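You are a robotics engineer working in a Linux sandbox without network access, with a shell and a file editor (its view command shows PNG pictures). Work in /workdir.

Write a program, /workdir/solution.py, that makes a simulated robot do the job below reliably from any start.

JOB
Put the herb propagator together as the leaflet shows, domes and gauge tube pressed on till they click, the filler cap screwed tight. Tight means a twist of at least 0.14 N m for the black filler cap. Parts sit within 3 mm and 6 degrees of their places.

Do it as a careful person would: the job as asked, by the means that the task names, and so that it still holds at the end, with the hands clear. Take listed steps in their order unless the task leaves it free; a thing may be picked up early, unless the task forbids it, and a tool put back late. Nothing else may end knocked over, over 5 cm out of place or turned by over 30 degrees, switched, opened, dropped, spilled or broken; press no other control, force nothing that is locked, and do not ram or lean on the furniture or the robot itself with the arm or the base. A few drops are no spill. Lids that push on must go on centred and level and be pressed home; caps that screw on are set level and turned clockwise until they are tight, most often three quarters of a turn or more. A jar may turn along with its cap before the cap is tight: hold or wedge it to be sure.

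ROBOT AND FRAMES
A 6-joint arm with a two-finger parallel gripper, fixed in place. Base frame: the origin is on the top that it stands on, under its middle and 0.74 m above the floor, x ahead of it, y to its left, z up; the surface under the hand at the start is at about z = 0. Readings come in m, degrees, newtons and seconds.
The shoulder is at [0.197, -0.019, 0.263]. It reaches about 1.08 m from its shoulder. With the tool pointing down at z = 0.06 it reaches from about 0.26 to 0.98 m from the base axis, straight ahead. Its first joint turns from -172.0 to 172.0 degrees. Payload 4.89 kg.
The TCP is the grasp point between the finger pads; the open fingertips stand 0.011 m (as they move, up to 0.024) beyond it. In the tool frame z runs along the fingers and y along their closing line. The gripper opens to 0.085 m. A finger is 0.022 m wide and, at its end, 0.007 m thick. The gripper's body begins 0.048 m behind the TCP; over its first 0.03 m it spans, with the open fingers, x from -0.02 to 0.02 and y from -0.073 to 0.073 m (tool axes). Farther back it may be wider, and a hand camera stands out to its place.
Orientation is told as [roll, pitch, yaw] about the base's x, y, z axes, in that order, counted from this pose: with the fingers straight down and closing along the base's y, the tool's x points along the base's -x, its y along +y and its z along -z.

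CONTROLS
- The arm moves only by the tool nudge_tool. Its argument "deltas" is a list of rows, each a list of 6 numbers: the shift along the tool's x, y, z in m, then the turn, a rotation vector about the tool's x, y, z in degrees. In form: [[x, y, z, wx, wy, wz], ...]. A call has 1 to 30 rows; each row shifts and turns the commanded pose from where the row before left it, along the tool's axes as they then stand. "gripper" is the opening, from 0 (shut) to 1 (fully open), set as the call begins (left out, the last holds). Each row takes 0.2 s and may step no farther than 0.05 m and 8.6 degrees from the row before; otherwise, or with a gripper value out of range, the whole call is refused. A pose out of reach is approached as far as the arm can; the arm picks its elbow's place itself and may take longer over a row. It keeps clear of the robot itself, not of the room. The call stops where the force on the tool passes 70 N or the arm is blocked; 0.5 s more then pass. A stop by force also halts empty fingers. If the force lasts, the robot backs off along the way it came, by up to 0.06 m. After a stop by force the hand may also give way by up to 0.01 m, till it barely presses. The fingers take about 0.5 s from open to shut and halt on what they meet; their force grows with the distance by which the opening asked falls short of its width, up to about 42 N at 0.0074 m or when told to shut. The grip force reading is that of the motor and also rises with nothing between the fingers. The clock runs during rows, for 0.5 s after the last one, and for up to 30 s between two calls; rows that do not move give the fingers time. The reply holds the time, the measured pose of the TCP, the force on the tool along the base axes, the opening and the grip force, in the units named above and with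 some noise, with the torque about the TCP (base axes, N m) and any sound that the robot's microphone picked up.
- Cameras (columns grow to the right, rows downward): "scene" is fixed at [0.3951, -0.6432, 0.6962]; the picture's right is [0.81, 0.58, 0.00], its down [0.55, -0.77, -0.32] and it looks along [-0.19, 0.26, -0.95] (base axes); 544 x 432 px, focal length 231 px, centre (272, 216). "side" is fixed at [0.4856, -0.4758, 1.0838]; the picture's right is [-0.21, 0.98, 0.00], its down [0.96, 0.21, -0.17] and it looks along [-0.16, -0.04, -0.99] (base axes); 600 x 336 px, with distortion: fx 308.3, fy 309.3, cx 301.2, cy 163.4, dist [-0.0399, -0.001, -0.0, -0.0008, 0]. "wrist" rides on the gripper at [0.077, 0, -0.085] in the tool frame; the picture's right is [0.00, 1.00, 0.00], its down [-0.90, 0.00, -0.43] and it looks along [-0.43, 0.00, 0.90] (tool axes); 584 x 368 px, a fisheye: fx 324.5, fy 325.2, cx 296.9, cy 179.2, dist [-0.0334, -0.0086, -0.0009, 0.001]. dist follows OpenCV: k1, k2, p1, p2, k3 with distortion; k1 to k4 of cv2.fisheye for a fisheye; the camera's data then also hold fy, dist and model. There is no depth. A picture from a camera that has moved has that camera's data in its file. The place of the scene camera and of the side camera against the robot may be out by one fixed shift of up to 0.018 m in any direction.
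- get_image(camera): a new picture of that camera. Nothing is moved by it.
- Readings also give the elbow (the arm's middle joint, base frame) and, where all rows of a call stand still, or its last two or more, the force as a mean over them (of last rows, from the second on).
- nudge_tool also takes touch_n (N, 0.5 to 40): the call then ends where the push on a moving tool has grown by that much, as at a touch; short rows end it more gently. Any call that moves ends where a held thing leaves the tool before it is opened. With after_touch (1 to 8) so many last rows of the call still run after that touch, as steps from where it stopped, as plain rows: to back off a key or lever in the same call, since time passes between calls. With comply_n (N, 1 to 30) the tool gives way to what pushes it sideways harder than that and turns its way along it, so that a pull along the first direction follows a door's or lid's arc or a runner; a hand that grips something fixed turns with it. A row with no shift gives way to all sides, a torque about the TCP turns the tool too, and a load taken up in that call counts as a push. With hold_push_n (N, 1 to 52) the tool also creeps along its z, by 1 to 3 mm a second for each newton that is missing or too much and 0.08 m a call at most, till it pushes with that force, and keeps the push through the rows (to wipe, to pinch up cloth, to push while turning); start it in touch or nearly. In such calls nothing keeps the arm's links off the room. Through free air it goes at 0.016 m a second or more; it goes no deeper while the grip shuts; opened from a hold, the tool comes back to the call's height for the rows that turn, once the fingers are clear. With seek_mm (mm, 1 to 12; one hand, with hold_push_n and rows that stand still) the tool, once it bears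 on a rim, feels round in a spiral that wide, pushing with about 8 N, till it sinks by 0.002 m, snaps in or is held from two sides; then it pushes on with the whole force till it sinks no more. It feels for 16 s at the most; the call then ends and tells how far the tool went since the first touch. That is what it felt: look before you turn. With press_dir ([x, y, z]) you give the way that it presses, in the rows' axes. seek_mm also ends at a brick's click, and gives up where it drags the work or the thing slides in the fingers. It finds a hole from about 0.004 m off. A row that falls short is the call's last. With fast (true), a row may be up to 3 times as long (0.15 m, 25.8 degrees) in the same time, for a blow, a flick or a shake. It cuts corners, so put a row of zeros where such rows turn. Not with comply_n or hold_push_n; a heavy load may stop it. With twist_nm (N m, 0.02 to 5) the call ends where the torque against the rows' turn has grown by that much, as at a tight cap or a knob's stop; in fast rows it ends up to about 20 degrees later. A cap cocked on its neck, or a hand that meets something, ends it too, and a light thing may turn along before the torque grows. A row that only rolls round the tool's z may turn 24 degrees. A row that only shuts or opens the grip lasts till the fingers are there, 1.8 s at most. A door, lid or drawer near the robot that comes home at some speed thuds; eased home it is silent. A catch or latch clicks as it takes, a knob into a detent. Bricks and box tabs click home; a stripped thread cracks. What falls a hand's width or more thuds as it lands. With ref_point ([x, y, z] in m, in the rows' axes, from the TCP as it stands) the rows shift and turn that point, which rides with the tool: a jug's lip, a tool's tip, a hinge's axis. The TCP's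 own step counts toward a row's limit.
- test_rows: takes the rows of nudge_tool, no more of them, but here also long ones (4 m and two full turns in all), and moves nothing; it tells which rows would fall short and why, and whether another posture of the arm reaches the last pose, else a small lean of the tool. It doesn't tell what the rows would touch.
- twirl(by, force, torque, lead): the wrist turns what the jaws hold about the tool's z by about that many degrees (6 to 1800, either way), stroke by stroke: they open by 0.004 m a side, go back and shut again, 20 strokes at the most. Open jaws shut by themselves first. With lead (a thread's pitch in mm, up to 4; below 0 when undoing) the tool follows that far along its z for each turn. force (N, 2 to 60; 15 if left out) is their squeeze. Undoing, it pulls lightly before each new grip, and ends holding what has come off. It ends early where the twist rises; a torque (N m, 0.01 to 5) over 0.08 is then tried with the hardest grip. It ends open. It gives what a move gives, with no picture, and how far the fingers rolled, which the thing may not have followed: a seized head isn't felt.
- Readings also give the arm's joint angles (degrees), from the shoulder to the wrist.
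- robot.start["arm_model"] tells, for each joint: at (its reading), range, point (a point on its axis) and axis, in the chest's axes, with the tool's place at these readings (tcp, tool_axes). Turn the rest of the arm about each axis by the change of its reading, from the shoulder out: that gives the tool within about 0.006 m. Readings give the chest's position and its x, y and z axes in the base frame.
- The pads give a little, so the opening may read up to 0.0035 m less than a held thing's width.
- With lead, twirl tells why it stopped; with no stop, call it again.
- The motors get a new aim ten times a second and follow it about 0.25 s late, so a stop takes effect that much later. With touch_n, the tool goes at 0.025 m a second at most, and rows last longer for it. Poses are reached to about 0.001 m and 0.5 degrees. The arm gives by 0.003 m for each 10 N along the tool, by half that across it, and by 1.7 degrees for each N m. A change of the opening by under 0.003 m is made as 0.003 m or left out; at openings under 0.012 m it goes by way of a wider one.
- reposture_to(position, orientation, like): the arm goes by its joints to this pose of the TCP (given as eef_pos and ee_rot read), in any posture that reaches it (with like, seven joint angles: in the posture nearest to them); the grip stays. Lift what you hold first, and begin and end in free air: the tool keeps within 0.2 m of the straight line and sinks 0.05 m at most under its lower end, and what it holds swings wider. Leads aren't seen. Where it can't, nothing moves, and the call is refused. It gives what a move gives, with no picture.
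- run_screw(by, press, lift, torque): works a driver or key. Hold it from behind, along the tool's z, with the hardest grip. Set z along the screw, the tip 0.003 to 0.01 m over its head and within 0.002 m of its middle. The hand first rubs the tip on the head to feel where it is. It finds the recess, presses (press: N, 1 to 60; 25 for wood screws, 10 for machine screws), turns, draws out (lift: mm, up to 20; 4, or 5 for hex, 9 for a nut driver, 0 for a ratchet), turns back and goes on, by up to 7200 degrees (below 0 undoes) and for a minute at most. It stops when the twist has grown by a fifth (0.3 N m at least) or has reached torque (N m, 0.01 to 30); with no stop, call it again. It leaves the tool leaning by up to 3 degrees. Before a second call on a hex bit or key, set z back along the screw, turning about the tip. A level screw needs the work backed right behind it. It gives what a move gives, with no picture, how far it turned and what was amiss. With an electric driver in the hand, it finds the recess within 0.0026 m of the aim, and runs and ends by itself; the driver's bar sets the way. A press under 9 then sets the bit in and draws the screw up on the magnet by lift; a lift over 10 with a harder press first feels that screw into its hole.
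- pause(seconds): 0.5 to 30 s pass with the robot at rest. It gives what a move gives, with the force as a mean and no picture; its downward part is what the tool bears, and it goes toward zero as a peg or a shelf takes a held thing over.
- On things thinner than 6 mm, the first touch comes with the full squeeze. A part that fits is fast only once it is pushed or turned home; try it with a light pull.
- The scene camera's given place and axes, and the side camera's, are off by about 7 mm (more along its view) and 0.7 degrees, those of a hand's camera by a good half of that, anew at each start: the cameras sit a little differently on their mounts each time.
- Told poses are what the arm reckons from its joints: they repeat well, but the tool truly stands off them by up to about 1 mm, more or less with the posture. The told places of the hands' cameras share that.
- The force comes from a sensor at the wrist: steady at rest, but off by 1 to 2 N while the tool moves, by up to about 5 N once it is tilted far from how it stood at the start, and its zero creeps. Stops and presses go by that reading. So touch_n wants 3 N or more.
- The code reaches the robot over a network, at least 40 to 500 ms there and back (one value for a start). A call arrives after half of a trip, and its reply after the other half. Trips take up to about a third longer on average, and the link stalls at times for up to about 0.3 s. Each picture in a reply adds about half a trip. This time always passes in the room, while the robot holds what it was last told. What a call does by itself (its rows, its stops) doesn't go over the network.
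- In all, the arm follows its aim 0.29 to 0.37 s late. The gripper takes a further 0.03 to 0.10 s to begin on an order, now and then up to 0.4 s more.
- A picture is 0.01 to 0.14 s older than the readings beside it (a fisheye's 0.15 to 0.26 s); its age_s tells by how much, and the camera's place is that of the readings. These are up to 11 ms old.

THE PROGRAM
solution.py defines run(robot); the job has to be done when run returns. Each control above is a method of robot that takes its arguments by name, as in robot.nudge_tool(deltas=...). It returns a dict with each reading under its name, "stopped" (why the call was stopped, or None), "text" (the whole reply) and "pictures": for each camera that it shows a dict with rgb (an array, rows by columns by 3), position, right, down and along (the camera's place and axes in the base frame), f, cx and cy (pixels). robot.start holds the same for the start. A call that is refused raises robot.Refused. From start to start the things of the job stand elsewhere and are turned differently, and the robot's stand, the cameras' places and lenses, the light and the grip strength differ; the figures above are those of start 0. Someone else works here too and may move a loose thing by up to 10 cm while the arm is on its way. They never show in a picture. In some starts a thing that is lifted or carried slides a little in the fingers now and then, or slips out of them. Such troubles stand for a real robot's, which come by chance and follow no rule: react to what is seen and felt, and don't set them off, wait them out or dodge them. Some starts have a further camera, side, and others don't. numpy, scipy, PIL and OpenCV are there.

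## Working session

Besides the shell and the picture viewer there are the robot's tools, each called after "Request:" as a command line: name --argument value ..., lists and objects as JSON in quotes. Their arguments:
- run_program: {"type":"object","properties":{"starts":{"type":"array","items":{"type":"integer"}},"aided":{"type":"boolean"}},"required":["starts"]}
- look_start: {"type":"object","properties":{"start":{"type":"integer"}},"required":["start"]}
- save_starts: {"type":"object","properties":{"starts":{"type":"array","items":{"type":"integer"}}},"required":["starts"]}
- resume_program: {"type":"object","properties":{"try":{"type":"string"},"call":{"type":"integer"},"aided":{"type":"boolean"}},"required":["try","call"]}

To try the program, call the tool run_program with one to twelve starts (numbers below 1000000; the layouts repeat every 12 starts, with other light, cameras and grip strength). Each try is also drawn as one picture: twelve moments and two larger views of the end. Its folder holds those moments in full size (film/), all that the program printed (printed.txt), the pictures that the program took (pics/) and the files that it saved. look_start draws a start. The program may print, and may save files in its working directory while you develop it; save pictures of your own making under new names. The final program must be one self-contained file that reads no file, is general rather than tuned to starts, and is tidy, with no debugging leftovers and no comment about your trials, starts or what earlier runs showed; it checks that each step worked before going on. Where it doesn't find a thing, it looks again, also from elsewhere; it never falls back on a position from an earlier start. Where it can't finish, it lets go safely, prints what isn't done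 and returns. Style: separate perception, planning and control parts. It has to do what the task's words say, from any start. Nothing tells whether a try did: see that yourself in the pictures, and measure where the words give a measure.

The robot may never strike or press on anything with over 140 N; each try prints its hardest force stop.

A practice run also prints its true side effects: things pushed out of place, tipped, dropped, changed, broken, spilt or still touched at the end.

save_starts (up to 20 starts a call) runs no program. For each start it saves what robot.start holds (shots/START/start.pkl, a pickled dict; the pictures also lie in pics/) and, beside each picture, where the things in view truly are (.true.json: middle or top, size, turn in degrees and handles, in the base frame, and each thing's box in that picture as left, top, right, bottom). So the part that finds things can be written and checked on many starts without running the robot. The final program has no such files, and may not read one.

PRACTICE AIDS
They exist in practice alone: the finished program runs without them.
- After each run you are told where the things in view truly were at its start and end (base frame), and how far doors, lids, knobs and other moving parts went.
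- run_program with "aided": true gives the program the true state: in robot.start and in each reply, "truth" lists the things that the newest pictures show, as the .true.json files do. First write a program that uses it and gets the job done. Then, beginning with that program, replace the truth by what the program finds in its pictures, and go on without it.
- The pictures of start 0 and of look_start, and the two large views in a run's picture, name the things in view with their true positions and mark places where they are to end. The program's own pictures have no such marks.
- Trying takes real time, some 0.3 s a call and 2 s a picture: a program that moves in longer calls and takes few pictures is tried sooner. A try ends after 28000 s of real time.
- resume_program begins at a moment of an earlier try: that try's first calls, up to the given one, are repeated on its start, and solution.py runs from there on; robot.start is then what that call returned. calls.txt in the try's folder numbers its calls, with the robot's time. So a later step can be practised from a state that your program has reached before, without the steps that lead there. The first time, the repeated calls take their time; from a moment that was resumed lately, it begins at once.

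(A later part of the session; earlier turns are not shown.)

```bash
cd /workdir; sed -n 1080,1400p solution.py
```

```text
FIRST_JOINT = np.array([0.06, 0, 0.263])
UPPER_ARM, FOREARM, SIDE_STEP, WRIST_LINK, HAND_LENGTH = 0.425, 0.392, 0.134, 0.1, 0.242
JOINT_RANGE = np.array([(-122, -90, 4, -60, 15, -171), (116, 105, 159, 265, 165, 171)])
STRETCHED = 16                      # the elbow goes straighter only low down, where lifting bends it again
FOREARM_RADII = (0.062, 0.064, 0.064, 0.058, 0.05, 0.046, 0.05, 0.06, 0.069, 0.071, 0.064)
FOREARM_PADDING = 0.02              # by so much these balls are wider than the forearm's tube
LINK_BALLS = [np.array([(0, 0.145, z, 0.078) for z in np.linspace(0, UPPER_ARM, 9)]),
              np.array([(0, 0.007, z, radius) for z, radius in zip(np.linspace(0, FOREARM, 11), FOREARM_RADII)]
                       + [(0, 0.05, 0, 0.062), (0, -0.02, FOREARM, 0.046)]),
              np.array([(0, -0.06, 0, 0.052)] + [(0, 0, z, 0.052) for z in (-0.02, 0.02, 0.06, 0.105)])]
ROW_LENGTH, ROW_ANGLE = 0.045, 8.0
APPROACH = 0.08                     # how far the hand stands back from a part to look at it
ROOM = 0.012                        # what is kept free round the robot on its way
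TRAVEL_HEIGHT = 0.085               # hand and load pass over anything that stands loose on the top


def link_frames(joints):
    """The poses of the upper arm, the forearm, the wrist and the tool."""
    base, shoulder, elbow, pitch, sway, roll = joints
    upper = shift(*FIRST_JOINT) @ turn(z=base) @ turn(y=shoulder)
    fore = upper @ shift(z=UPPER_ARM) @ turn(y=elbow)
    wrist = fore @ shift(y=SIDE_STEP, z=FOREARM) @ turn(y=90 - pitch)
    tool = wrist @ shift(z=WRIST_LINK) @ turn(y=90) @ turn(x=sway - 90) @ turn(z=roll) @ shift(z=HAND_LENGTH)
    return upper, fore, wrist, tool


def solve_joints(tool):
    """The joint angles, with the elbow up, that bring the tool to a pose; None if there are none."""
    wrist = carry(tool, (0, 0, -HAND_LENGTH)) - FIRST_JOINT
    if np.hypot(*wrist[:2]) < SIDE_STEP + 0.02:
        return None
    base = heading(wrist) - np.degrees(np.arcsin(SIDE_STEP / np.hypot(*wrist[:2])))
    across, _, fingers = (turn(z=-base) @ tool)[:3, :3].T
    link = unit(np.array([-fingers[2], 0, fingers[0]]))
    out, _, up = carry(turn(z=-base), wrist) - WRIST_LINK * link
    cosine = (out ** 2 + up ** 2 - UPPER_ARM ** 2 - FOREARM ** 2) / (2 * UPPER_ARM * FOREARM)
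    if abs(cosine) > 1:
        return None
    elbow = np.degrees(np.arccos(cosine))
    shoulder = heading((up, out)) - heading((UPPER_ARM + FOREARM * cosine, FOREARM * np.sqrt(1 - cosine ** 2)))
    pitch = shoulder + elbow + heading(link[::2])
    roll = heading((-across @ link, across @ np.cross(link, fingers)))
    joints = np.array([(base + 180) % 360 - 180, shoulder, elbow, pitch, np.degrees(np.arccos(fingers[1])), roll])
    is_in_range = (joints >= JOINT_RANGE[0]).all() and (joints <= JOINT_RANGE[1]).all()
    return joints if is_in_range and (elbow > STRETCHED or up < -0.12) else None


def placed(pose, balls):
    return np.column_stack([carry(pose, balls[:, :3]), balls[:, 3]])


def gaps_to(balls, obstacles):
    return np.array([(thing.distance(balls[:, :3], 0.09) - balls[:, 3]).min() for thing in obstacles])


def gap_between(balls, others):
    return (np.linalg.norm(balls[:, None, :3] - others[:, :3], axis=2) - balls[:, 3:] - others[:, 3]).min()


def robot_gaps(tools, opening, obstacles):
    """How near the robot comes to each obstacle and to the top at these poses; below 0 if one is out of reach."""
    hand, arm, blocked = [], [], np.full(len(obstacles) + 1, -1.0)
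    for tool in tools:
        joints = solve_joints(tool)
        if joints is None:
            return blocked
        upper, fore, wrist = (placed(frame, balls) for frame, balls in zip(link_frames(joints), LINK_BALLS))
        body = placed(tool, WRIST_BALLS)
        if min(gap_between(body, upper), gap_between(body[3:], fore) + FOREARM_PADDING) < 0:
            return blocked
        hand += [placed(tool, hand_balls(round(opening, 3))), body]
        arm += [upper[3:], fore, wrist]
    balls = np.concatenate(hand + arm)
    return np.r_[gaps_to(balls, obstacles), (balls[:, 2] - balls[:, 3]).min()]


def robot_gap(tools, opening, obstacles):
    return robot_gaps(tools, opening, obstacles).min()


@dataclass
class Load:
    """A thing in the fingers."""
    thing: Thing
    in_tool: np.ndarray
    width: float
    taken_at: np.ndarray = None     # the pose of the tool as the fingers shut
    as_taken: np.ndarray = None     # its pose in the tool before it was lifted

    @property
    def grip(self):
        return Grip(inverse(self.in_tool), self.width, 0.0)

    def gaps(self, tools, obstacles):
        points = np.concatenate([carry(tool @ self.in_tool, self.thing.shape.surface) for tool in tools])
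        return gaps_to(np.column_stack([points, np.zeros(len(points))]), obstacles)


def straight_line(start, end, length=ROW_LENGTH, angle=ROW_ANGLE):
    """Poses, a row apart, from one pose (left out) to another."""
    step, (distance, swing) = difference(start, end), separation(start, end)
    count = 1 + int(max(distance / length, swing / angle))
    return [start @ displacement(step * index / count) for index in range(1, count + 1)]


def joint_line(start, end):
    """Poses, a row apart, along which all joints turn evenly; None if an end is out of reach."""
    first, last = solve_joints(start), solve_joints(end)
    if first is None or last is None:
        return None
    poses, share = [start], 0.0
    while share < 1:
        step = 1 - share
        while True:
            pose = link_frames(first + (share + step) * (last - first))[-1]
            excess = max(np.divide(separation(poses[-1], pose), (ROW_LENGTH, ROW_ANGLE)))
            if excess <= 1 and step * abs(last - first).max() < 12:
                break
            step /= max(1.03 * excess, 1.1)
        poses.append(pose)
        share += step + 1e-9
    return poses[1:]


def routes(start, end, opening, obstacles, load=None):
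    """Ways between two poses that keep well clear of everything, the lowest first; each is legs of poses."""
    def gaps(poses):
        return np.r_[robot_gaps(poses, opening, obstacles), load.gaps(poses, obstacles) if load else []]

    def is_clear(poses, room=ROOM):
        return (gaps(poses) >= room).all()

    def raised(pose, height, pull):
        lowest = carry(pose, hand_balls(round(opening, 3))[:, :3])[:, 2].min()
        if load:
            lowest = min(lowest, carry(pose @ load.in_tool, load.thing.shape.corners)[:, 2].min())
        outward = pose[:2, 3] - FIRST_JOINT[:2]
        return shift(*pull * (0.55 * unit(outward) - outward), max(0.0, height - lowest)) @ pose

    def room_at(pose, narrow):
        """The room to keep from each thing on the way from a pose; if narrow, only as much as from the nearest."""
        room = gaps([pose])
        room = np.minimum(ROOM, room - 0.3 * abs(room) - 0.0003)
        return np.minimum(room, max(room.min(), 0.001)) if narrow else room

    def climb(pose, narrow):
        """Short steps that lead from a tight place up and into the open."""
        steps = [shift(*0.012 * unit(np.array(way))) for way in product((-1, 0, 1), (-1, 0, 1), (0, 1)) if any(way)]
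        steps += [shift(*FIRST_JOINT) @ turn(z=angle) @ shift(*-FIRST_JOINT) for angle in (1.5, -1.5)]
        poses, room = [pose], room_at(pose, narrow)
        while len(poses) < 25 and not is_clear(straight_line(pose, raised(pose, TRAVEL_HEIGHT, 0), 0.02)):
            options = [(gaps([step @ pose]), step @ pose) for step in steps]
            _, pose = best_of((min(left.min(), 2 * ROOM) + 0.3 * there[2, 3], there)
                              for left, there in options if (left >= room).all())
            if pose is None:
                break
            poses.append(pose)
        return poses

    def way_up(pose, height, pull, narrow):
        top = raised(pose, height, pull)
        return is_clear([top]) and is_clear(straight_line(pose, top, 0.02), room_at(pose, narrow)) and [top]

    heights = TRAVEL_HEIGHT + np.array([0, 0.025, 0.05, 0.08, 0.12, 0.17, 0.25, 0.33])
    for narrow, cramped in product((False, True), repeat=2):
        leaving, coming = (climb(pose, narrow) if cramped else [pose] for pose in (start, end))
        for height, pull in product(heights, (0, 0.25, 0.6)):
            first = way_up(leaving[-1], height, pull, narrow)
            last = first and way_up(coming[-1], height, pull, narrow)
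            middle = last and joint_line(*first, *last)
            if middle and is_clear(middle):
                legs = [leaving[1:], *straight_legs(leaving[-1], *first), middle, *straight_legs(*last, coming[-1]),
                        coming[-2::-1]]
                yield [leg for leg in legs if leg]


def halts(start, end):
    """Poses for a detour: in the open, or where only the first joint has yet to turn or only it has turned."""
    first, last = solve_joints(start), solve_joints(end)
    if first is None or last is None:
        return []
    base, *_, roll = (first + last) / 2
    postures = [(share * base, 15, 100, 115, 90, roll) for share in (1.0, 0.75, 0.5)]
    corners = [(last[0], *first[1:]), (first[0], *last[1:])]
    return ([link_frames(joints)[-1] for joints in postures]
            + [shift(z=0.1) @ link_frames(joints)[-1] for joints in corners])


def ways(start, end, *conditions):
    """A few routes between two poses, and then detours."""
    yield from islice(routes(start, end, *conditions), 5)
    for halt in halts(start, end):
        for there, onward in zip(routes(start, halt, *conditions), islice(routes(halt, end, *conditions), 1)):
            yield there + onward


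def straight_legs(*corners):
    return [straight_line(start, end, 0.03) for start, end in zip(corners, corners[1:]) if not np.allclose(start, end)]


def standing_back(tool):
    return tool @ shift(z=-APPROACH)


def way_back(tool):
    """Poses through which the hand comes to a pose and leaves it."""
    return [tool @ shift(z=-back) for back in np.linspace(0.02, APPROACH, 4)]


@dataclass(eq=False)
class Grip:
    pose: np.ndarray                # of the tool, in the part's frame
    width: float
    cost: float                     # how much less sure it is than the best one
    rough: bool = False             # then the part shifts as the fingers shut, and is only taken elsewhere


def both_ways(*tilts):
    return sorted({sign * tilt for tilt in tilts for sign in (1, -1)}, key=abs)


def grips(frame, width, depth, tilts, cost=0.0):
    """Grips that close along a frame's y, lean about it and reach a depth past its origin (millimetres)."""
    reach = shift(z=depth * MM - fingertip(width * MM))
    return [Grip(frame @ TOOL_DOWN @ turn(y=tilt) @ reach, width * MM, cost) for tilt in tilts]


def grips_down_to(floor, width, tilts, cost=0.0):
    """Grips on an upright round part that keep the pads' lowest corner at a height and near its axis."""
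    def corner(tilt):
        side = 1 if tilt >= 0 else -1
        return shift(side * (PAD - 19 * abs(tilt) / 90) * MM, 0, floor * MM), shift(side * PAD * MM)

    return [Grip(low @ TOOL_DOWN @ turn(y=tilt) @ middle @ shift(z=-fingertip(width * MM)), width * MM, cost)
            for tilt in tilts for low, middle in [corner(tilt)]]


def grips_across(height, width, past, tilts, cost=0.0):
    """Grips on a round part that may be lying: the pads' leading corner goes only so far past its axis."""
    depths = [(past - PAD * abs(np.cos(angle))) / np.sin(angle) for angle in np.radians(np.abs(tilts))]
    return [grip for tilt, depth in zip(tilts, depths)
            for grip in grips(shift(z=height * MM), width, depth, [tilt], cost)]


def spares_wrist(shape, grip):
    """Whether a part in this grip keeps clear of the wrist and its camera."""
    return gaps_to(placed(grip.pose, WRIST_BALLS), [Thing("", shape, np.eye(4))]).min() > 0


PAD = 11                            # half a finger's breadth, in millimetres
LEANS, ACROSS = both_ways(0, 10, 20, 30, 45, 60), both_ways(45, 60, 75, 90, 105, 120, 135)
WICK_BY_SIDE = [grip for x, side in product((0, 40, -40, 70, -70), (1, -1))
                for grip in grips(shift(x * MM, side * 17 * MM, 9.2 * MM) @ turn(x=-90 * side), 18.4, 14, [0])]
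WICK_BY_END = grips(shift(75 * MM) @ turn(x=180), 34, 9.5, [60])
GRIPS = {
    WICK: [grip for x, depth in product((0, 30, -30, 60, -60), (9.5, 5.5))
           for grip in grips(shift(x * MM, 0, 18.5 * MM), 34, depth, LEANS[:9], abs(x) / 60 + (9.5 - depth) / 2)]
    + [replace(grip, rough=True) for x, roll in product((0, 40, -40), (12, -12))
       for grip in grips(shift(x * MM, 0, 18.5 * MM) @ turn(x=roll), 35, 9, LEANS[:3], 2 + abs(x) / 60)]
    + [grip for x in (0, 50, -50) for grip in grips(shift(x * MM) @ turn(x=180), 34, 9.5, LEANS[:7])]
    + WICK_BY_SIDE + WICK_BY_END,
    FLOAT: grips_down_to(47, 6, LEANS + both_ways(75)) + grips_across(30, 6, 5, ACROSS[:8], 3)
    + [replace(grip, rough=True) for grip in grips_down_to(3, 29.6, both_ways(30, 45, 60), 1)
       + grips(shift(z=7.4 * MM) @ turn(x=90), 14.8, -4.5, [0], 4)],
    DECK: [grip for side in (90, -90) for grip in grips(shift(7.5 * MM, 0, 19 * MM) @ turn(z=side), 29, 12, [0])]
    + [replace(grip, pose=shift(RING_PLACES[YELLOW] * MM) @ turn(z=side) @ grip.pose)
       for side in (0, 180, 30, 210, -30, 150) for grip in grips_down_to(8, 55.2, LEANS[:9], 2)],
    TUBE: grips_down_to(34, 24.6, LEANS[:5]) + grips_across(29, 24.6, 8, both_ways(30) + ACROSS)
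    + grips_across(27, 24.6, 5, ACROSS, 3) + grips(shift(z=24 * MM) @ turn(x=90), 50, 3, [0], 2),
    CAP: grips_down_to(5, 35.6, LEANS + both_ways(68, 75)) + grips(shift(z=8 * MM) @ turn(x=90), 16, 6, [0], 3)
    + [replace(grip, pose=CAP_OVER @ grip.pose) for grip in grips_down_to(5, 35.6, both_ways(30, 45, 60), 1)],
    DOME: grips_down_to(52.5, 14, LEANS + both_ways(75)) + grips_down_to(14, 53, both_ways(45, 60, 70, 78), 4)
    + grips_across(20, 53, 10, ACROSS[:8], 4),
    **{shape: grips_down_to(42.5, 56, LEANS + both_ways(75)) + grips_across(44, 56, 10, ACROSS[2:], 3)
       for shape in POTS.values()},
}
GRIPS = {shape: [grip for grip in options if spares_wrist(shape, grip)] for shape, options in GRIPS.items()}
REACHING_ROOM, RELEASE_ROOM = 0.018, 0.006          # how much wider than the part the fingers open


@dataclass
class Site:
    """A pose at which a part is to be taken or left, and what limits the hand there."""
    part: Thing
    pose: np.ndarray
    obstacles: list
    leaving: bool = False           # then the part comes down from above
    is_tight: bool = False          # then, as in leaving, the fingers open only a little
    is_seat: bool = False           # then the grip has to be sure, and upright enough to press
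    shunned: list = ()              # poses of the tool that have gone wrong
    margin: float = 0.001           # the least room round the robot

    def opening(self, width):
        return min(width + (RELEASE_ROOM if self.leaving or self.is_tight else REACHING_ROOM), FULL_OPENING)

    def failures(self, tool):
        return sum((np.array(separation(tool, other)) < (0.015, 25)).all() for other in self.shunned)

    def gap(self, tool, width):
        """The least room round the robot as it comes and goes."""
        opening, least = self.opening(width), 1.0
        above = [shift(z=height) @ tool for height in np.linspace(0, 0.07, 4 if self.leaving else 1)]
        for tools, breadth in (([tool], opening), (way_back(tool), opening), (above, width)):
            least = least if least < 0 else min(least, robot_gap(tools, breadth, self.obstacles))
        return least

    def candidates(self, grip):
        """The poses (cost, tool) in reach that hold the part in a grip, the cheapest first."""
        rated = []
        for likeness in () if grip.rough and self.is_seat else self.part.shape.likenesses:
            tool = self.pose @ likeness @ grip.pose
            slant = lean(tool @ TOOL_DOWN)
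            joints = solve_joints(tool) if slant <= (47 if self.is_seat else 80) else None
            if joints is not None and (self.is_seat or self.failures(tool) < 2):
                cost = grip.cost + (slant / 25) ** 2 + slant / 50 + (joints[5] / 200) ** 2
                rated.append((cost + 10 * self.failures(tool), tool))
        return sorted(rated, key=lambda hold: hold[0])

    def hold(self, grip, budget=np.inf):
        """The cheapest (cost, tool) that holds the part in a grip and touches nothing; or None."""
```

```bash
cd /workdir; sed -n 1400,1740p solution.py
```

```text
        """The cheapest (cost, tool) that holds the part in a grip and touches nothing; or None."""
        best = None
        for cost, tool in self.candidates(grip):
            if cost >= budget:
                break
            gap = self.gap(tool, grip.width)
            cost += 0.006 / np.clip(gap, 1e-6, 0.02) - 0.3
            if gap > self.margin and cost < budget:
                best, budget = (cost, tool), cost
        return best


def plan_transfer(start, goal):
    """The grip, and the tool's pose at the start, that best take a part from one site to another; or None."""
    def least_cost(site, grip):
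        return min((cost for cost, _ in site.candidates(grip)), default=np.inf)

    bounds = [(least_cost(start, grip), least_cost(goal, grip), grip) for grip in GRIPS[start.part.shape]]
    best, budget = None, np.inf
    for first, last, grip in sorted(bounds, key=lambda bound: bound[0] + bound[1]):
        pick = first + last < budget and start.hold(grip, budget - last)
        place = pick and goal.hold(grip, budget - pick[0])
        if place:
            best, budget = (grip, pick[1]), pick[0] + place[0]
    return best


def free_spots(top, near, obstacles):
    """Places on the bare top with room for the arm, well apart; the near, open and surest ones first."""
    grid = np.array(list(product(np.arange(-0.8, 0.8, 0.025), np.arange(-0.8, 0.8, 0.025), [0.01])))
    points = grid[abs(np.linalg.norm(grid, axis=1) - 0.58) < 0.2] + FIRST_JOINT * (1, 1, 0)
    room = np.min([thing.distance(points, 0.1) for thing in obstacles], 0)
    beyond = np.maximum([-top.depth(point) for point in points], 0)
    costs = np.linalg.norm(points - near, axis=1) + 3 * beyond + 8 * np.maximum(0.09 - room, 0)
    wanted, spots = (room > 0.055) & (beyond < 0.1), []
    for x, y, _ in points[wanted][np.argsort(costs[wanted])]:
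        hand = shift(x, y, 0.05) @ turn(z=heading((x, y))) @ TOOL_DOWN
        if all(np.hypot(x - other[0], y - other[1]) > 0.06 for other in spots):
            if top.bareness((x, y), 0.07) > 0.95 and robot_gap([hand], 0.05, obstacles) > ROOM:
                spots.append((x, y))
                yield x, y


def resting_places(part, attitudes, top, obstacles):
    """Poses in which a part can be put down on the bare top, clear of everything."""
    shape, spots = part.shape, list(islice(free_spots(top, part.middle, obstacles), 9))
    for attitude, spot in product(attitudes, spots):
        for angle in (0,) if shape.spin == 0 and lean(attitude) < 1 else range(0, 360, 45):
            pose = shape.resting(turn(z=angle) @ attitude, *spot)
            points = carry(pose, shape.surface)
            if least_distance(points, obstacles) > 0.025 and top.bareness_under(points) > 0.95:
                yield pose


def plan_stopover(start, goal, poses):
    """A site on the top where a part can be left, and taken again in a grip that suits its goal; or None."""
    options = GRIPS[start.part.shape]
    lasts, poses = [grip for grip in options if goal.hold(grip)], list(poses)
    for budget in (6, 12, 20):
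        firsts = [grip for grip in options if start.hold(grip, budget)]
        for pose in poses if firsts else ():
            stopover = replace(start, pose=pose, leaving=True)
            if any(replace(start, pose=pose).hold(grip, budget) for grip in lasts) and any(map(stopover.hold, firsts)):
                return stopover
    return None


def is_in_way(other, site):
    """Whether another thing keeps the hand from a grip that it could otherwise take at a site."""
    freed = replace(site, obstacles=[thing for thing in site.obstacles if thing is not other])
    return any(freed.hold(grip, 20) and not site.hold(grip, 20) for grip in GRIPS[site.part.shape])


def slides(site, top):
    """Level shifts over the bare top that take a part into the open, the most promising first."""
    def remoteness(place):
        return min((np.linalg.norm(place[:2] - spot) for spot in spots), default=0.0)

    points, middle, rated = carry(site.pose, site.part.shape.surface), site.part.middle, []
    spots = list(islice(free_spots(top, middle, site.obstacles), 20))
    room = min(least_distance(points, site.obstacles), 0.002) - 0.0015
    for angle in range(0, 360, 15):
        options = []
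        for slide in carry(turn(z=angle), [(length, 0, 0) for length in (0.05, 0.1, 0.16)]):
            gaps = [least_distance(points + share * slide, site.obstacles) for share in np.linspace(0.1, 1, 10)]
            is_on_top = top.depth(middle + slide) > min(0.0, top.depth(middle)) - 0.02
            is_handier = remoteness(middle + slide) < max(remoteness(middle), 0.15)
            if min(gaps) > room and is_on_top and is_handier and top.bareness_under(points + slide) > 0.9:
                merit = min(gaps[-1], 0.06) - 0.15 * np.linalg.norm(slide) - 0.3 * remoteness(middle + slide)
                options.append((merit, slide))
        rated += [best_of(options)] if options else []
    return [slide for _, slide in sorted(rated, key=lambda option: -option[0])]


def is_clear_stroke(site, start, end):
    """Whether shut fingers can come to a pose without touching the part, go on to another and leave."""
    paths = ([start], way_back(start), straight_line(start, end, 0.02), way_back(end))
    return (all(robot_gap(path, 0.0, site.obstacles) > 0.002 for path in paths) and not site.failures(start)
            and robot_gap([start @ shift(z=-back) for back in (0.01, 0.03, 0.05)], 0.0, [site.part]) > 0.001)


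def plan_drag(site, top):
    """The tool's poses (start, end), just over the wick, between which it can be drawn into the open; or None."""
    height, rated = carry(site.pose, WICK.corners)[:, 2].max(), []
    for along, slant, side in product((0, 0.035, -0.035, 0.07, -0.07), (0, 25, 40, 55), range(0, 360, 15)):
        x, y, _ = carry(site.pose, WICK.middle + (along, 0, 0))
        tool = shift(x, y, height) @ turn(z=side) @ turn(y=slant) @ TOOL_DOWN @ shift(PAD * MM, 0, -fingertip(0.0))
        gap = min(robot_gap([tool], 0.0, site.obstacles), ROOM)
        if gap > 0.002:
            rated.append((abs(along) + slant / 1000 - 15 * gap, shift(z=0.005) @ tool))
    starts = [start for _, start in sorted(rated, key=lambda option: option[0])]
    strokes = ((start, shift(*slide) @ start) for slide, start in product(slides(site, top), starts[:40]))
    return next((stroke for stroke in strokes if is_clear_stroke(site, *stroke)), None)


def plan_shove(site, top):
    """The tool's poses (start, end) between which shut fingers push a part out of a cramped place; or None."""
    part, angles = site.part, range(0, 360, 45)
    body = carry(site.pose, part.shape.solids[0].corners)
    turns = [turn(z=side) @ turn(y=slant) @ turn(z=roll) @ TOOL_DOWN @ shift(z=-fingertip(0.0))
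             for slant, side, roll in product((0, 25, 45, 65), angles, angles) if slant or not side]
    for slide, share in product(slides(site, top), (0.4, 0.7)):
        tip = np.array([[*body[:, :2].mean(0), body[:, 2].min() + share * np.ptp(body[:, 2])]])
        while part.distance(tip)[0] < 0.01:
            tip -= 0.002 * unit(slide)
        for start in shift(*tip[0]) @ turns if least_distance(tip + (0, 0, 0.01), site.obstacles) > 0.009 else ():
            while gaps_to(placed(start, hand_balls(0.0)), [part]).min() < 0.003:
                start = shift(*-0.005 * unit(slide)) @ start
            if is_clear_stroke(site, start, shift(*slide) @ start):
                return start, shift(*slide) @ start
    return None


def swivel(tool, pose):
    """The tool's poses that lay the wick down round its lower end, while its upper end turns in the fingers."""
    def about(point, angle):
        return shift(*point) @ turn(*angle * axis) @ shift(*-point)

    foot, head = sorted(carry(pose, [(-0.095, 0, 0), (0.095, 0, 0)]), key=lambda end: end[2])
    axis, pads = unit(np.cross(head - foot, (0, 0, -1))), carry(tool, (0, 0, 0.012))
    return [about(foot, angle) @ about(pads, -2 * angle) @ tool for angle in np.linspace(0, 38, 11)]


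def plan_righting(sites):
    """The first of some sites with the wick aslant from which it can be laid down upright; or None."""
    def suits(site, grip):
        hold = site.hold(grip)
        return hold and (grip in WICK_BY_SIDE or robot_gap(swivel(hold[1], site.pose), 0.04, site.obstacles) > 0)

    return next((site for site in sites if any(suits(site, grip) for grip in WICK_BY_SIDE + WICK_BY_END)), None)


def viewpoints(part, height, start, others):
    """Poses of the tool from which the hand camera looks down on a part from a height, the handiest first."""
    target, rated, now = part.middle, [], solve_joints(start)
    beside = [other for other in others if in_sight(np.array([target]), target + (0, 0, height), [other])[0]]
    for side, slope, roll in product(range(0, 360, 30), (25.5, 5, 40, 55), (0, 45, -45, 90, -90)):
        camera = (shift(*target) @ turn(z=side) @ TOOL_DOWN @ turn(y=-slope) @ turn(z=90 + roll)
                  @ shift(z=-height / np.cos(np.radians(slope))))
        tool = camera @ inverse(CAMERA_IN_TOOL)
        joints = solve_joints(tool)
        if joints is not None:
            way = 0 if now is None else abs(joints - now).max()
            rated.append((lean(tool @ TOOL_DOWN) / 12 + (slope / 35) ** 2 + way / 120 + (joints[5] / 170) ** 2, tool))
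    for _, tool in sorted(rated, key=lambda option: option[0]):
        if robot_gap([tool], FULL_OPENING, [part, *others]) > 0.015:
            if in_sight(np.array([target]), camera_place(tool), beside)[0]:
                yield tool


def handy(place):
    """The point on the top nearest to a place over which the arm is neither folded nor stretched."""
    outward = place[:2] - FIRST_JOINT[:2]
    return np.r_[FIRST_JOINT[:2] + unit(outward) * np.clip(np.linalg.norm(outward), 0.42, 0.7), 0]


def lookouts(places, height, start):
    """Four poses that look to all sides, over these places in turn or as near them as is handy."""
    now, rolls = solve_joints(start), (-135, -45, 45, 135)
    for place, roll in zip(cycle(places), rolls if now is None or now[5] < 0 else rolls[::-1]):
        over = shift(*handy(place)) @ shift(z=height)
        ahead = solve_joints(over @ turn(z=heading(place)) @ TOOL_DOWN)
        if ahead is not None:
            yield over @ turn(z=ahead[0] - roll) @ TOOL_DOWN


def offsets_round(tool, radius=0.0016):
    """Level shifts that search round the tool's place, first where its camera judges worst, and lead back."""
    ahead = heading(tool[:3, 1]) + 90
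    return [carry(turn(z=ahead + angle), (radius, 0, 0))[:2] for angle in (0, 180, 60, 240, 120, 300)] + [(0, 0)]


def nearest_likeness(shape, goal, pose):
    """Of all poses in which the shape looks as it does at the goal, the one nearest to a pose."""
    relative = inverse(goal) @ pose
    angle = heading((relative[0, 0] + relative[1, 1], relative[1, 0] - relative[0, 1]))
    if shape.spin:
        angle = round(angle * shape.spin / 360) * 360 / shape.spin
    return goal @ turn(z=angle)


@dataclass
class Step:
    """One step of the leaflet. Heights count from the seat."""
    part: Thing
    base: Thing                     # what the part goes onto
    seat: tuple                     # its place there, in millimetres
    clear: float                    # at this height it is above all that it might meet
    near: float                     # and at this one just above what guides it
    fastening: str = None
    slack: float = 0.002            # if it bears higher than this, it has missed its seat

    @property
    def goal(self):
        return self.base.pose @ shift(*np.array(self.seat) * MM)


def leaflet_steps(trough):
    deck = Thing("pot deck", DECK)
    names = {ORANGE: "orange", YELLOW: "yellow", BLUE: "blue"}
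    pots = {colour: Thing(f"{name} pot", POTS[colour]) for colour, name in names.items()}
    return [Step(Thing("wick bar", WICK), trough, (0, 0, 5.8), 0.07, 0.01),
            Step(Thing("float", FLOAT), trough, (135, 0, 6), 0.07, 0.01),
            Step(deck, trough, (28.5, 0, 46.3), 0.06, 0.033, slack=0.003),
            Step(Thing("gauge tube", TUBE), deck, (COLLAR_PLACE, 0, 5.2), 0.045, 0.017, "click", 0.006),
            Step(Thing("filler cap", CAP), trough, (NECK_PLACE, 0, 61.3), 0.045, 0.016, "screw", 0.0035),
            *(Step(pot, deck, (RING_PLACES[colour], 0, -21.4), 0.065, 0.025, slack=0.003)
              for colour, pot in pots.items()),
            *(Step(Thing(f"dome of the {pot.name}", DOME), pot, (0, 0, 47), 0.045, 0.013, "click", 0.003)
              for pot in pots.values())]


# ======================================================================================================
# Control
# ======================================================================================================

TOUCH, LIGHT_TOUCH = 5, 3           # newtons


class Arm:
    """Moves the hand and keeps the latest readings. The aim is the pose that the arm was last told."""

    def __init__(self, robot):
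        self.robot, self.clicks = robot, 0
        self.note(robot.start)
        self.aim = self.pose

    def note(self, reply):
        roll, pitch, yaw = reply["ee_rot"]
        self.pose = shift(*reply["eef_pos"]) @ turn(z=yaw) @ turn(y=pitch) @ turn(x=roll) @ TOOL_DOWN
        self.width, self.squeeze, self.reply = reply["width"], reply["finger_force"], reply
        self.clicks += any(sound in str(reply.get("heard")) for sound in ("snap", "click"))

    def picture(self):
        return self.robot.get_image(camera="wrist")["pictures"]["wrist"]

    def rows_through(self, poses):
        return [difference(start, end).tolist() for start, end in zip([self.aim] + poses, poses)]

    def allows(self, poses):
        """Whether the arm's own check finds a way through these poses in reach and clear of the robot."""
        rows = self.rows_through(poses[::-1 - len(poses) // 30][::-1])
        return "fall short" not in self.robot.test_rows(deltas=rows)["text"]

    def send(self, poses, **options):
        """Runs through poses that lie a row apart. Returns why it ended early, or None."""
        for first in range(0, len(poses), 30):
            batch = poses[first:first + 30]
            self.note(self.robot.nudge_tool(deltas=self.rows_through(batch), **options))
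            distance, angle = separation(self.pose, batch[-1])
            self.aim = (batch[-1] if angle < 1 else self.pose).copy()
            if self.reply["stopped"] or distance > 0.0025:
                self.aim[:3, 3] = self.pose[:3, 3]
            if self.reply["stopped"] or distance > 0.015 or angle > 4:
                return self.reply["stopped"] or "it fell short"
        return None

    def follow(self, legs, **options):
        """Goes through free air, with a short rest at the end of each leg."""
        end = legs[-1][-1]
        failure = self.send([pose for leg in legs for pose in leg + leg[-1:]] + [end], **options)
        if not failure and not np.allclose(self.aim, end):
            failure = self.send(straight_line(self.aim, end) + [end] * 2)
        if failure:
            raise Trouble(f"the arm stopped on its way ({failure})")

    def move(self, pose, **options):
        self.follow([straight_line(self.aim, pose)], **options)

    def withdraw(self, pose):
        """Goes toward a pose as far as the arm can."""
        self.send(straight_line(self.aim, pose, 0.02) + [pose] * 2, touch_n=3 * TOUCH)

    def adjust(self, pose):
        """Brings the measured pose to a nearby one, in spite of the friction in the joints."""
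        for _ in range(4):
            distance, angle = separation(self.pose, pose)
            if distance > 0.0003 or angle > 0.3:
                self.move(pose @ inverse(self.pose) @ self.aim)

    def feel(self, pose, stride=0.01, force=TOUCH):
        """Goes slowly toward a pose, a stride in each row; returns whether something was in the way."""
        return bool(self.send(straight_line(self.aim, pose, stride) + [pose] * 2, touch_n=force))

    def set_fingers(self, opening):
        """Opens or shuts the fingers; a stop by force halts them, so they are then told again."""
        for _ in range(3):
            if not self.send([self.aim] * 3, gripper=min(opening / FULL_OPENING, 1.0)):
                break

    def shut(self, width):
        """Shuts the fingers on something of this width, gently, by way of a halt just short of it."""
        self.set_fingers(width + 0.004)
        self.set_fingers(0.0)

    def holds(self, width):
        return self.squeeze > 5 and abs(self.width - width) < min(0.0045, width / 2)

    def press(self, force, poses=None, **options):
        """Pushes straight down with a force, whichever way the hand leans; in one place, or on through poses."""
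        self.send(poses or [self.aim] * 12, hold_push_n=force, press_dir=(-self.aim[2, :3]).tolist(), **options)
        self.aim = self.pose

    def drag(self, pose):
        """Sinks onto what lies just below, and draws it along under a light push till the hand is under a pose."""
        slide = shift(*(pose - self.aim)[:2, 3])
        if self.feel(shift(z=-0.012) @ self.aim, 0.002, LIGHT_TOUCH):
            self.press(TOUCH, [self.aim] * 2 + straight_line(self.aim, slide @ self.aim, 0.006))

    def twirl(self, angle, torque):
        """Turns what lies between the fingers; returns how far they rolled, and whether the torque was met."""
        self.note(self.robot.twirl(by=angle, force=30, torque=torque, lead=np.copysign(3, angle)))
        self.aim = self.pose
        return self.reply.get("fingers rolled", 0.0), "twist" in (self.reply["stopped"] or "")


# ======================================================================================================
# The job
# ======================================================================================================

SURVEY_HEIGHT, CLOSE = 0.37, 0.2    # of the hand as it surveys the top, and of the camera as it inspects a part
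```

```bash
cd /workdir; sed -n 1740,2010p solution.py
```

```text
SURVEY_HEIGHT, CLOSE = 0.37, 0.2    # of the hand as it surveys the top, and of the camera as it inspects a part
ATTEMPTS = 10
FOUND, FOUND_ASKEW = 0.55, 0.45     # the least score of a search on the top, and of one among other things
FOUND_LEAFLET, CALIBRATED = 0.35, 0.8
CAP_TORQUE = 0.3                    # newton metres


class Job:
    def __init__(self, robot):
        self.arm, self.scene = Arm(robot), Scene()
        self.trough = Thing("trough", TROUGH)
        self.leaflet, self.wall = Thing("leaflet", LEAFLET), Thing("wall", WALL)
        self.steps = leaflet_steps(self.trough)
        self.scene.things += [self.trough, *(step.part for step in self.steps), self.leaflet, self.wall]
        self.load, self.troubles = None, (Trouble, robot.Refused)
        self.shunned = []                           # holds that went wrong
        self.fallen = set()                         # parts that may lie any way up
        self.lodged = set()                         # parts that were left on the assembly
        self.fastened = set()                       # parts that have clicked or been screwed tight
        self.rechecked = None                       # the step for which the trough was last sought anew

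    # ---- moving and looking

    def look(self):
        if self.load:
            self.load.thing.pose = self.arm.pose @ self.load.in_tool
        return self.scene.view(self.arm.picture(), self.arm.width)

    def obstacles(self):
        return self.scene.others(self.load and self.load.thing)

    def site(self, part, pose=None, **limits):
        return Site(part, part.pose if pose is None else pose, self.scene.others(part), shunned=self.shunned, **limits)

    def seat(self, step):
        return self.site(step.part, step.goal, leaving=True, is_seat=True)

    def travel(self, pose, opening=FULL_OPENING, onward=()):
        """Takes the hand to a pose, if there is a clear way there and onward. Empty fingers open as asked."""
        breadth = self.load.width if self.load else max(opening, self.arm.width)
        for legs in ways(self.arm.aim, pose, breadth, self.obstacles(), self.load):
            if self.arm.allows([*chain(*legs), *onward]):
                self.arm.follow(legs, **{} if self.load else {"gripper": min(opening / FULL_OPENING, 1.0)})
                return True
        return False

    def look_round(self, *places, height=SURVEY_HEIGHT):
        return [self.look() for pose in lookouts(places, height, self.arm.aim) if self.travel(pose)]

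    def views_of(self, part, *heights):
        """Views down onto a part from these heights, each from another side, as far as the arm gets there."""
        eyes = []
        for height in heights:
            poses = (pose for pose in viewpoints(part, height, self.arm.aim, self.scene.others(part))
                     if all(np.linalg.norm(camera_place(pose) - eye) > 0.53 * height for eye in eyes))
            if any(map(self.travel, islice(poses, 12))):
                eyes.append(camera_place(self.arm.aim))
                yield self.look()

    def stations(self):
        """Places over the top from which to search it."""
        centre = self.trough.middle
        places = [carry(shift(*centre) @ turn(z=angle), (0.33, 0, 0)) for angle in (0, 180, 60, 240, 120, 300)]
        return [centre] + [place for place in map(handy, places) if self.scene.top.bareness(place, 0.15) > 0.6]

    # ---- finding things

    def find_trough(self):
        """Goes over the top till the hand camera shows the trough; returns views all round it."""
        views = [View(picture, opening=self.arm.width if name == "wrist" else None)
                 for name, picture in self.arm.robot.start["pictures"].items()]
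        glimpses = [pose[:3, 3] for _, pose in detect(sights_of(views, STAND), TROUGH, np.eye(4))[:2]]
        self.arm.withdraw(shift(z=max(0.0, SURVEY_HEIGHT - self.arm.aim[2, 3])) @ self.arm.aim)
        sweep = [carry(turn(z=angle), self.arm.aim[:3, 3]) for angle in (0, 40, -40, 80, -80, 120, -120)]
        top = Top(views)
        for place in map(handy, glimpses + sweep):
            if top.bareness(place, 0.15) < 0.3 and np.linalg.norm((place - self.arm.aim[:3, 3])[:2]) > 0.1:
                continue
            views = self.look_round(place)
            top.note(views)
            matches = detect(sights_of(views, STAND), TROUGH, np.eye(4))
            if matches and matches[0][0] > FOUND:
                self.trough.pose = matches[0][1]
                is_near = np.linalg.norm((handy(self.trough.middle) - place)[:2]) < 0.1
                return views if is_near else self.look_round(self.trough.middle) or views
        raise Trouble("the trough is not to be seen")

    def spot_leaflet(self, views):
        """Looks for the leaflet in views, unless its place is known; returns whether it is known then."""
        if views and self.leaflet.pose is None:
            agreement, pose = detect_leaflet(sights_of(views, self.scene.others()))
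            if agreement > FOUND_LEAFLET:
                self.leaflet.pose = self.wall.pose = pose
        return self.leaflet.pose is not None

    def calibrate(self):
        """Calibrates the hand camera on the trough, if need be from other heights; returns views all round it.

        The near views are from over both its ends: from one place, a turned camera looks like a turned trough.
        """
        for height in (0.17, 0.2, 0.23):
            views = self.scene.balance(self.find_trough())
            self.spot_leaflet(views)
            ends = carry(self.trough.pose, [(0.12, 0, 0), (-0.12, 0, 0)])
            if self.scene.calibrate(views, self.look_round(*ends, height=height), self.trough) > CALIBRATED:
                return views
        raise Trouble("the pictures of the trough do not agree")

    def survey(self):
        """Finds the trough, the leaflet and every part."""
        views = self.calibrate()
        self.scene.assembly[self.trough] = None
        missing = sorted((step.part for step in self.steps), key=lambda part: -part.shape.radius)
        missing = [part for part in missing if not self.spot(views, part)]
        for station in self.stations()[1:]:
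            if not self.spot_leaflet(views) or missing:
                views = self.look_round(station)
                missing = [part for part in missing if not self.spot(views, part)]
        for thing in self.scene.others(self.wall, *STAND):
            self.scene.top.extend(thing)

    def spot(self, views, part, reach=np.inf):
        """Looks for a loose part in views; returns whether it is there. Where it was, its edges alone will do."""
        attitudes = [np.eye(4)] + (part.shape.rests if part in self.fallen or part.shape is TUBE else [])
        score, pose = self.scene.search(views, part, attitudes, reach)
        if score > FOUND:
            part.pose = pose
            return True
        return reach < np.inf and self.scene.settle(views, [part], STANDING) > SURE_SUPPORT

    def inspect(self, part, reach):
        """Looks for a part round where it was last seen, till a close view shows it; returns whether one did."""
        for view in self.views_of(part, CLOSE, 0.28, 0.34, CLOSE):
            expected = part.middle
            if not self.spot([view], part, reach):
                continue
            if view.eye[2] - expected[2] > 1.1 * CLOSE or np.linalg.norm(part.middle - expected) > 0.05:
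                view = next(self.views_of(part, CLOSE), None)
                if view is None or not self.spot([view], part, 0.13):
                    continue
            self.check_neighbours(view, part)
            return True
        return False

    def inspect_all_round(self, part, is_seen):
        """Looks from several sides whether a part leans or lies on other things; returns whether it does."""
        views = list(self.views_of(part, *[CLOSE if is_seen else 0.28] * 3))
        if len(views) < 2:
            return False
        level, _ = self.scene.search(views, part, [], 0.0)
        score, pose = self.scene.search_askew(views, part, 0.03 if is_seen else 0.15)
        if score > max(FOUND_ASKEW, level + 0.06):
            part.pose = pose
        return part.pose is pose

    def pin_down(self, part, reach):
        """Finds just how a part lies round where it was last seen; returns whether it is there."""
        is_seen = self.inspect(part, reach)
        if part in self.fallen:
            is_seen |= self.inspect_all_round(part, is_seen)
            if is_seen and part.shape is CAP:
                self.find_mouth(part)
        return is_seen

    def find_mouth(self, cap):
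        """Looks at a fallen cap from several sides till one of its faces shows which way round it lies."""
        poses = (cap_pose_by_mouth(view, cap.pose) for view in self.views_of(cap, *[CLOSE] * 5))
        cap.pose = next((pose for pose in poses if pose is not None), cap.pose)

    def examine(self, part):
        """Looks down on a part that was left on the assembly; returns whether it is still about there."""
        for view in self.views_of(part, CLOSE, CLOSE):
            self.scene.follow_assembly([view], self.trough)
            if self.scene.settle([view], [part], ASKEW) > LEAST_SUPPORT:
                return True
        return False

    def find(self, part):
        """Makes sure where a loose part is: close by, and if need be all over the top."""
        if part in self.lodged and self.examine(part):
            return
        self.lodged.discard(part)
        if part.pose is not None and self.pin_down(part, 0.3 if part in self.fallen else 0.13):
            return
        self.fallen.add(part)
        for station in self.stations():
            part.pose = None
            if self.spot(self.look_round(station), part) and self.pin_down(part, 0.13):
                return
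        part.pose = None
        raise Trouble("it is not to be seen")

    def check_neighbours(self, view, part):
        """Notes whether a loose thing near a part has been moved."""
        for other in self.scene.neighbours(part, 0.19):
            points = carry(other.pose, other.shape.surface)
            if (view.shows(points) & in_sight(points, view.eye, self.scene.others(other))).mean() > 0.7:
                if self.scene.settle([view], [other], STANDING) < 0.55:
                    self.spot([view], other, 0.13)

    # ---- taking and leaving

    def reach_round(self, part, tool, opening):
        """Brings the open fingers round a part, and watches that it stays where it is meanwhile."""
        if not self.travel(standing_back(tool), opening, [tool]):
            self.shunned.append(tool)
            raise Trouble("there is no clear way to it")
        for back in (0.035, 0.0):
            if self.arm.feel(tool @ shift(z=-back)):
                self.shunned.append(tool)
                self.fallen.add(part)
                raise Trouble("the hand met something")
            before = part.pose
            support = self.scene.settle([self.look()], [part], STANDING)
            if support < 0.8 * LEAST_SUPPORT or separation(before, part.pose)[0] > 0.006:
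                part.pose = before
                self.shunned.append(tool)
                raise Trouble("it is not seen where it was")
            tool = part.pose @ inverse(before) @ tool
        if separation(self.arm.pose, tool)[0] > 0.0015:
            self.arm.feel(tool @ inverse(self.arm.pose) @ self.arm.aim)
        return tool

    def grasp(self, site, grip, tool):
        """Shuts the fingers on a part, and looks how it sits in them while its height is still sure."""
        part = site.part
        tool = self.reach_round(part, tool, site.opening(grip.width))
        self.arm.shut(grip.width)
        if not self.arm.holds(grip.width):
            self.arm.set_fingers(site.opening(grip.width))
            self.fallen.add(part)
            raise Trouble("the fingers did not close on it")
        along, _, deep = difference(self.arm.pose, tool)[:3]
        self.load = Load(part, shift(along, 0, deep) @ inverse(tool) @ part.pose, self.arm.width, self.arm.pose)
        self.lodged.discard(part)
        self.scene.settle([self.look()], [part], STANDING)
        self.load.in_tool = self.load.as_taken = inverse(self.arm.pose) @ part.pose

    def shove(self, part):
        """Draws or pushes a part into the open with shut fingers; returns whether there is a stroke for that."""
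        drag = part.shape is WICK and plan_drag(self.site(part), self.scene.top)
        stroke = drag or plan_shove(self.site(part), self.scene.top)
        if stroke is None:
            return False
        (start, end), move_on = stroke, self.arm.drag if drag else self.arm.feel
        self.shunned.append(start)
        self.fallen.add(part)
        self.arm.set_fingers(0.0)
        if self.travel(standing_back(start), 0.0, stroke):
            if not self.arm.feel(start):
                move_on(end)
                part.pose = shift(*(self.arm.pose - start)[:2, 3]) @ part.pose
            self.arm.withdraw(standing_back(self.arm.aim))
        return True

    def restage(self, start, goal):
        """Moves a part to a place on the top from which it can be taken to a goal; returns whether there is one."""
        stopover = plan_stopover(start, goal, self.resting_places(start.part))
        if stopover:
            self.grasp(start, *plan_transfer(start, stopover))
            self.put_down(chain([stopover.pose], self.resting_places(start.part)))
        return bool(stopover)

    def make_room(self, part):
        """Moves a neighbour that keeps the hand from a part, or else slides the part into the open."""
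        def move_one_of(others):
            return any(self.restage(site, site) for site in map(self.site, others))

        neighbours = self.scene.neighbours(part, 0.13)
        in_way = (other for other in neighbours if is_in_way(other, self.site(part, is_tight=True)))
        if not (move_one_of(in_way) or self.shove(part) or move_one_of(neighbours)):
```

```bash
cd /workdir; sed -n 2010,2280p solution.py
```

```text
        if not (move_one_of(in_way) or self.shove(part) or move_one_of(neighbours)):
            raise Trouble("it cannot be gripped where it lies")

    def take(self, part, goal):
        """Takes a part in a grip that suits a goal, or else makes that easier; returns whether it is held."""
        for is_tight in (False, True):
            start = self.site(part, leaving=part in self.lodged, is_tight=is_tight)
            transfer = plan_transfer(start, goal)
            if transfer:
                self.grasp(start, *transfer)
                return True
            if self.restage(start, goal):
                return False
        self.make_room(part)
        return False

    def right_wick(self, wick):
        """Sets a fallen wick upright: from its side it is tipped over, from its felt it is turned end over end."""
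        on_felt = lean(wick.pose) > 135
        poses = self.resting_places(wick, [turn(y=45) if on_felt else turn(x=50)])
        aslant = plan_righting(self.site(wick, pose, leaving=True) for pose in poses)
        if aslant is None:
            raise Trouble("there is no room to turn it over")
        if self.take(wick, aslant):
            self.set_down([aslant.pose])
            if on_felt:
                self.arm.send(swivel(self.arm.aim, self.arm.pose @ self.load.in_tool), touch_n=4 * TOUCH)
            self.let_go()
            wick.pose = aslant.pose

    def fetch(self, step):
        for _ in range(4):
            self.find(step.part)
            if step.part.shape is WICK and lean(step.part.pose) > 45:
                self.right_wick(step.part)
            elif self.take(step.part, self.seat(step)):
                return
        raise Trouble("it does not come to lie where it can be gripped")

    def holds_load(self):
        return self.arm.holds(self.load.width)

    def tool_for(self, goal):
        """The tool's pose that puts the load at a goal, turned no further than need be."""
        shape, in_tool = self.load.thing.shape, self.load.in_tool
        return nearest_likeness(shape, goal, self.arm.pose @ in_tool) @ inverse(in_tool)

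    def carry_to(self, site, height):
        """Carries the load to a height over a site; returns whether there was a way."""
        for _ in range(3):
            hold = replace(site, margin=0.0).hold(self.load.grip)
            if hold is None:
                break
            if self.travel(shift(z=height) @ hold[1], onward=[hold[1]]):
                return True
            self.shunned.append(hold[1])
        return False

    def measure_load(self, view):
        """Finds how the load sits in the fingers now, unless they hide it."""
        if not self.holds_load():
            raise Trouble("it slipped out of the fingers")
        between_fingers = shift(*self.arm.pose[:3, 3]) @ turn(z=heading(self.arm.pose[:3, 1]) - 90)
        self.scene.settle([view], [self.load.thing], HELD, between_fingers)
        self.load.in_tool = inverse(self.arm.pose) @ self.load.thing.pose
        view.cover(self.load.thing)

    def height_over(self, goal):
        return (self.arm.pose @ self.load.in_tool)[2, 3] - goal[2, 3]

    def lower(self, goal):
        """Sinks gently till the load bears on something."""
        height = self.height_over(goal)
        touched = self.arm.feel(shift(z=-height - 0.008) @ self.arm.aim, max(height / 30, 0.0004), LIGHT_TOUCH)
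        if not self.holds_load():
            raise Trouble("it slipped out of the fingers")
        if not touched:
            raise Trouble("it met nothing to bear on")

    def let_go(self):
        load, self.load = self.load, None
        load.thing.pose = self.arm.pose @ load.in_tool
        self.arm.set_fingers(load.width + RELEASE_ROOM + 0.001)
        self.arm.move(standing_back(self.arm.aim))

    def resting_places(self, part, attitudes=None):
        attitudes = attitudes or [np.eye(4), *part.shape.rests]
        return resting_places(part, attitudes, self.scene.top, self.scene.others(part))

    def set_down(self, poses):
        """Lowers the load onto the top, in the first of these poses that can be reached."""
        for pose in poses:
            if self.carry_to(self.site(self.load.thing, pose, leaving=True), 0.03):
                self.fallen.add(self.load.thing)
                return self.lower(pose)
        raise Trouble("there is no place to put it down")

    def put_down(self, poses):
        self.set_down(poses)
        self.let_go()

    # ---- putting together

    def aim_at_seat(self, step, views):
        """Adds a view of the load and its seat, and sets the one over the other; returns whether that took little."""
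        views.append(self.look())
        self.measure_load(views[-1])
        before, rating = step.goal, self.scene.follow_assembly(views[:1] + views[1:][-1:], step.base)
        least = LEAST_SUPPORT if step is self.rechecked else SURE_SUPPORT
        if rating < least or separation(before, step.goal)[0] > 0.008:
            self.rechecked = step
            self.scene.search_assembly(self.look_round(self.trough.middle))
            raise Trouble("the trough is not seen clearly where it was")
        tool = self.tool_for(shift(z=self.height_over(step.goal)) @ step.goal)
        if robot_gap([tool, self.tool_for(step.goal)], self.load.width, self.obstacles()) < -0.001:
            raise Trouble("it has slid too far in the fingers")
        distance, angle = separation(self.arm.pose, tool)
        self.arm.adjust(tool)
        return distance < 0.002 and angle < 1.5

    def line_up(self, step):
        """Brings the load to just above its seat."""
        if not self.carry_to(self.seat(step), step.clear):
            raise Trouble("it cannot be brought to its seat in this grip")
        views = []
        self.aim_at_seat(step, views)
        if self.arm.feel(shift(z=step.near - self.height_over(step.goal)) @ self.arm.aim):
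            raise Trouble("it met something above its seat")
        if not any(self.aim_at_seat(step, views) for _ in range(3)):
            raise Trouble("it does not hold still over its seat")

    def set_in(self, step):
        """Lowers the load onto its seat, feeling for it if it bears on a rim, and presses what has to click."""
        def is_aloft():
            heights.append(self.height_over(step.goal))
            has_sunk = heights[-1] < min(step.slack + 0.002, max(heights) - 0.0022)
            return self.arm.clicks == clicks and heights[-1] > step.slack and not has_sunk

        clicks, centred, heights = self.arm.clicks, self.arm.pose, []
        self.lower(step.goal)
        for offset in offsets_round(centred):
            if is_aloft():
                self.arm.move(shift(z=0.003) @ self.arm.aim)
                self.arm.adjust(shift(*offset, self.arm.pose[2, 3] - centred[2, 3]) @ centred)
                self.lower(step.goal)
        if is_aloft():
            self.arm.press(10, seek_mm=4)
        if is_aloft():
            raise Trouble("it does not go into its seat")
        if step.fastening == "click":
            for force in (20, 26, 32):
                if self.arm.clicks == clicks:
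                    self.arm.press(force)
            if self.arm.clicks == clicks:
                raise Trouble("it does not click")
            self.fastened.add(step.part)

    def is_seated(self, step, view):
        self.scene.follow_assembly([view], step.base)
        seat = step.part.pose = nearest_likeness(step.part.shape, step.goal, step.part.pose)
        if step.fastening == "click":
            return True
        support = self.scene.settle([view], [step.part], STANDING)
        return support > LEAST_SUPPORT and separation(seat, step.part.pose)[0] < 0.0025

    def check_seated(self, step):
        """Looks whether the part that was just let go sits in its place, if in doubt also from elsewhere."""
        views = chain([self.look()], self.views_of(step.part, CLOSE, CLOSE))
        if not any(self.is_seated(step, view) for view in views):
            raise Trouble("it does not sit in its place")

    def screw_tight(self, cap):
        """Turns the cap clockwise till it holds the torque twice. One that jams early is undone again."""
        grip = GRIPS[CAP][0]
        hold = self.site(cap).hold(grip)
        if hold is None:
            raise Trouble("it cannot be reached from straight above")
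        self.reach_round(cap, hold[1], grip.width + REACHING_ROOM)
        total, stops = 0.0, 0
        for _ in range(6):
            rolled, met = self.arm.twirl(720, CAP_TORQUE)
            total, stops = total + rolled, met * (stops + 1)
            if stops >= 2 and rolled < 30:
                break
        is_tight = stops >= 2 and total > 200
        if is_tight:
            self.fastened.add(cap)
            cap.pose = shift(z=-0.0043) @ cap.pose
        else:
            self.arm.twirl(-min(total + 180, 900), 3 * CAP_TORQUE)
            self.arm.set_fingers(grip.width + REACHING_ROOM)
        self.arm.move(standing_back(self.arm.aim))
        if not is_tight:
            raise Trouble("it does not screw tight")

    def fit(self, step):
        if self.load is None:
            self.fetch(step)
        self.line_up(step)
        self.set_in(step)
        self.lodged.add(step.part)
        self.let_go()
        self.check_seated(step)
        if step.fastening == "screw":
            self.screw_tight(step.part)

    def recover(self, step, keep):
        """Gets the hand clear after a trouble; a load is put down unless it is to be kept."""
        part = self.load.thing if self.load else step.part
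        if self.load and not self.holds_load():
            last, self.load = carry(self.arm.pose @ self.load.in_tool, part.shape.middle), None
            part.pose = part.shape.resting(np.eye(4), *last[:2])
            self.fallen.add(part)
            if part is step.part and np.linalg.norm(last[:2] - step.goal[:2, 3]) < 0.02:
                part.pose = step.goal
                self.lodged.add(part)
        if self.load is None:
            if self.arm.aim[2, 3] < 0.17:
                self.arm.withdraw(standing_back(self.arm.aim))
            return
        if separation(self.arm.pose, self.load.taken_at)[0] < 0.001:
            self.shunned.append(self.load.taken_at)
            return self.let_go()
        self.arm.withdraw(shift(z=max(0.0, step.clear - self.height_over(step.goal))) @ self.arm.aim)
        self.load.in_tool = self.load.as_taken
        part.pose = self.arm.pose @ self.load.in_tool
        if not keep or part is not step.part:
            self.put_down(self.resting_places(part))

    def install(self, step):
        """Carries out one step, and tries it again after a trouble."""
        for attempt in range(ATTEMPTS):
            try:
                if attempt:
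                    self.recover(step, keep=attempt % 2)
                if step.part not in self.fastened:
                    self.fit(step)
                self.scene.assembly[step.part] = step.base
                return
            except self.troubles as trouble:
                print(f"{step.part.name}: {trouble}")
        raise Trouble(f"the {step.part.name} could not be fitted")

    def give_up(self, step):
        """Leaves the load on the top, or else on whatever is under it."""
        with suppress(*self.troubles):
            self.recover(step, keep=False)
        with suppress(*self.troubles):
            if self.load:
                self.arm.feel(shift(z=-self.height_over(np.eye(4)) - 0.02) @ self.arm.aim)
                self.let_go()

    def run(self):
        left = list(self.steps)
        try:
            self.survey()
            while left:
                self.install(left[0])
                left.pop(0)
            print("The propagator is put together.")
        except self.troubles as trouble:
            self.give_up(left[0])
            print(f"Stopped: {trouble}. Not done: {', '.join(step.part.name for step in left)}.")


def run(robot):
    Job(robot).run()
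```

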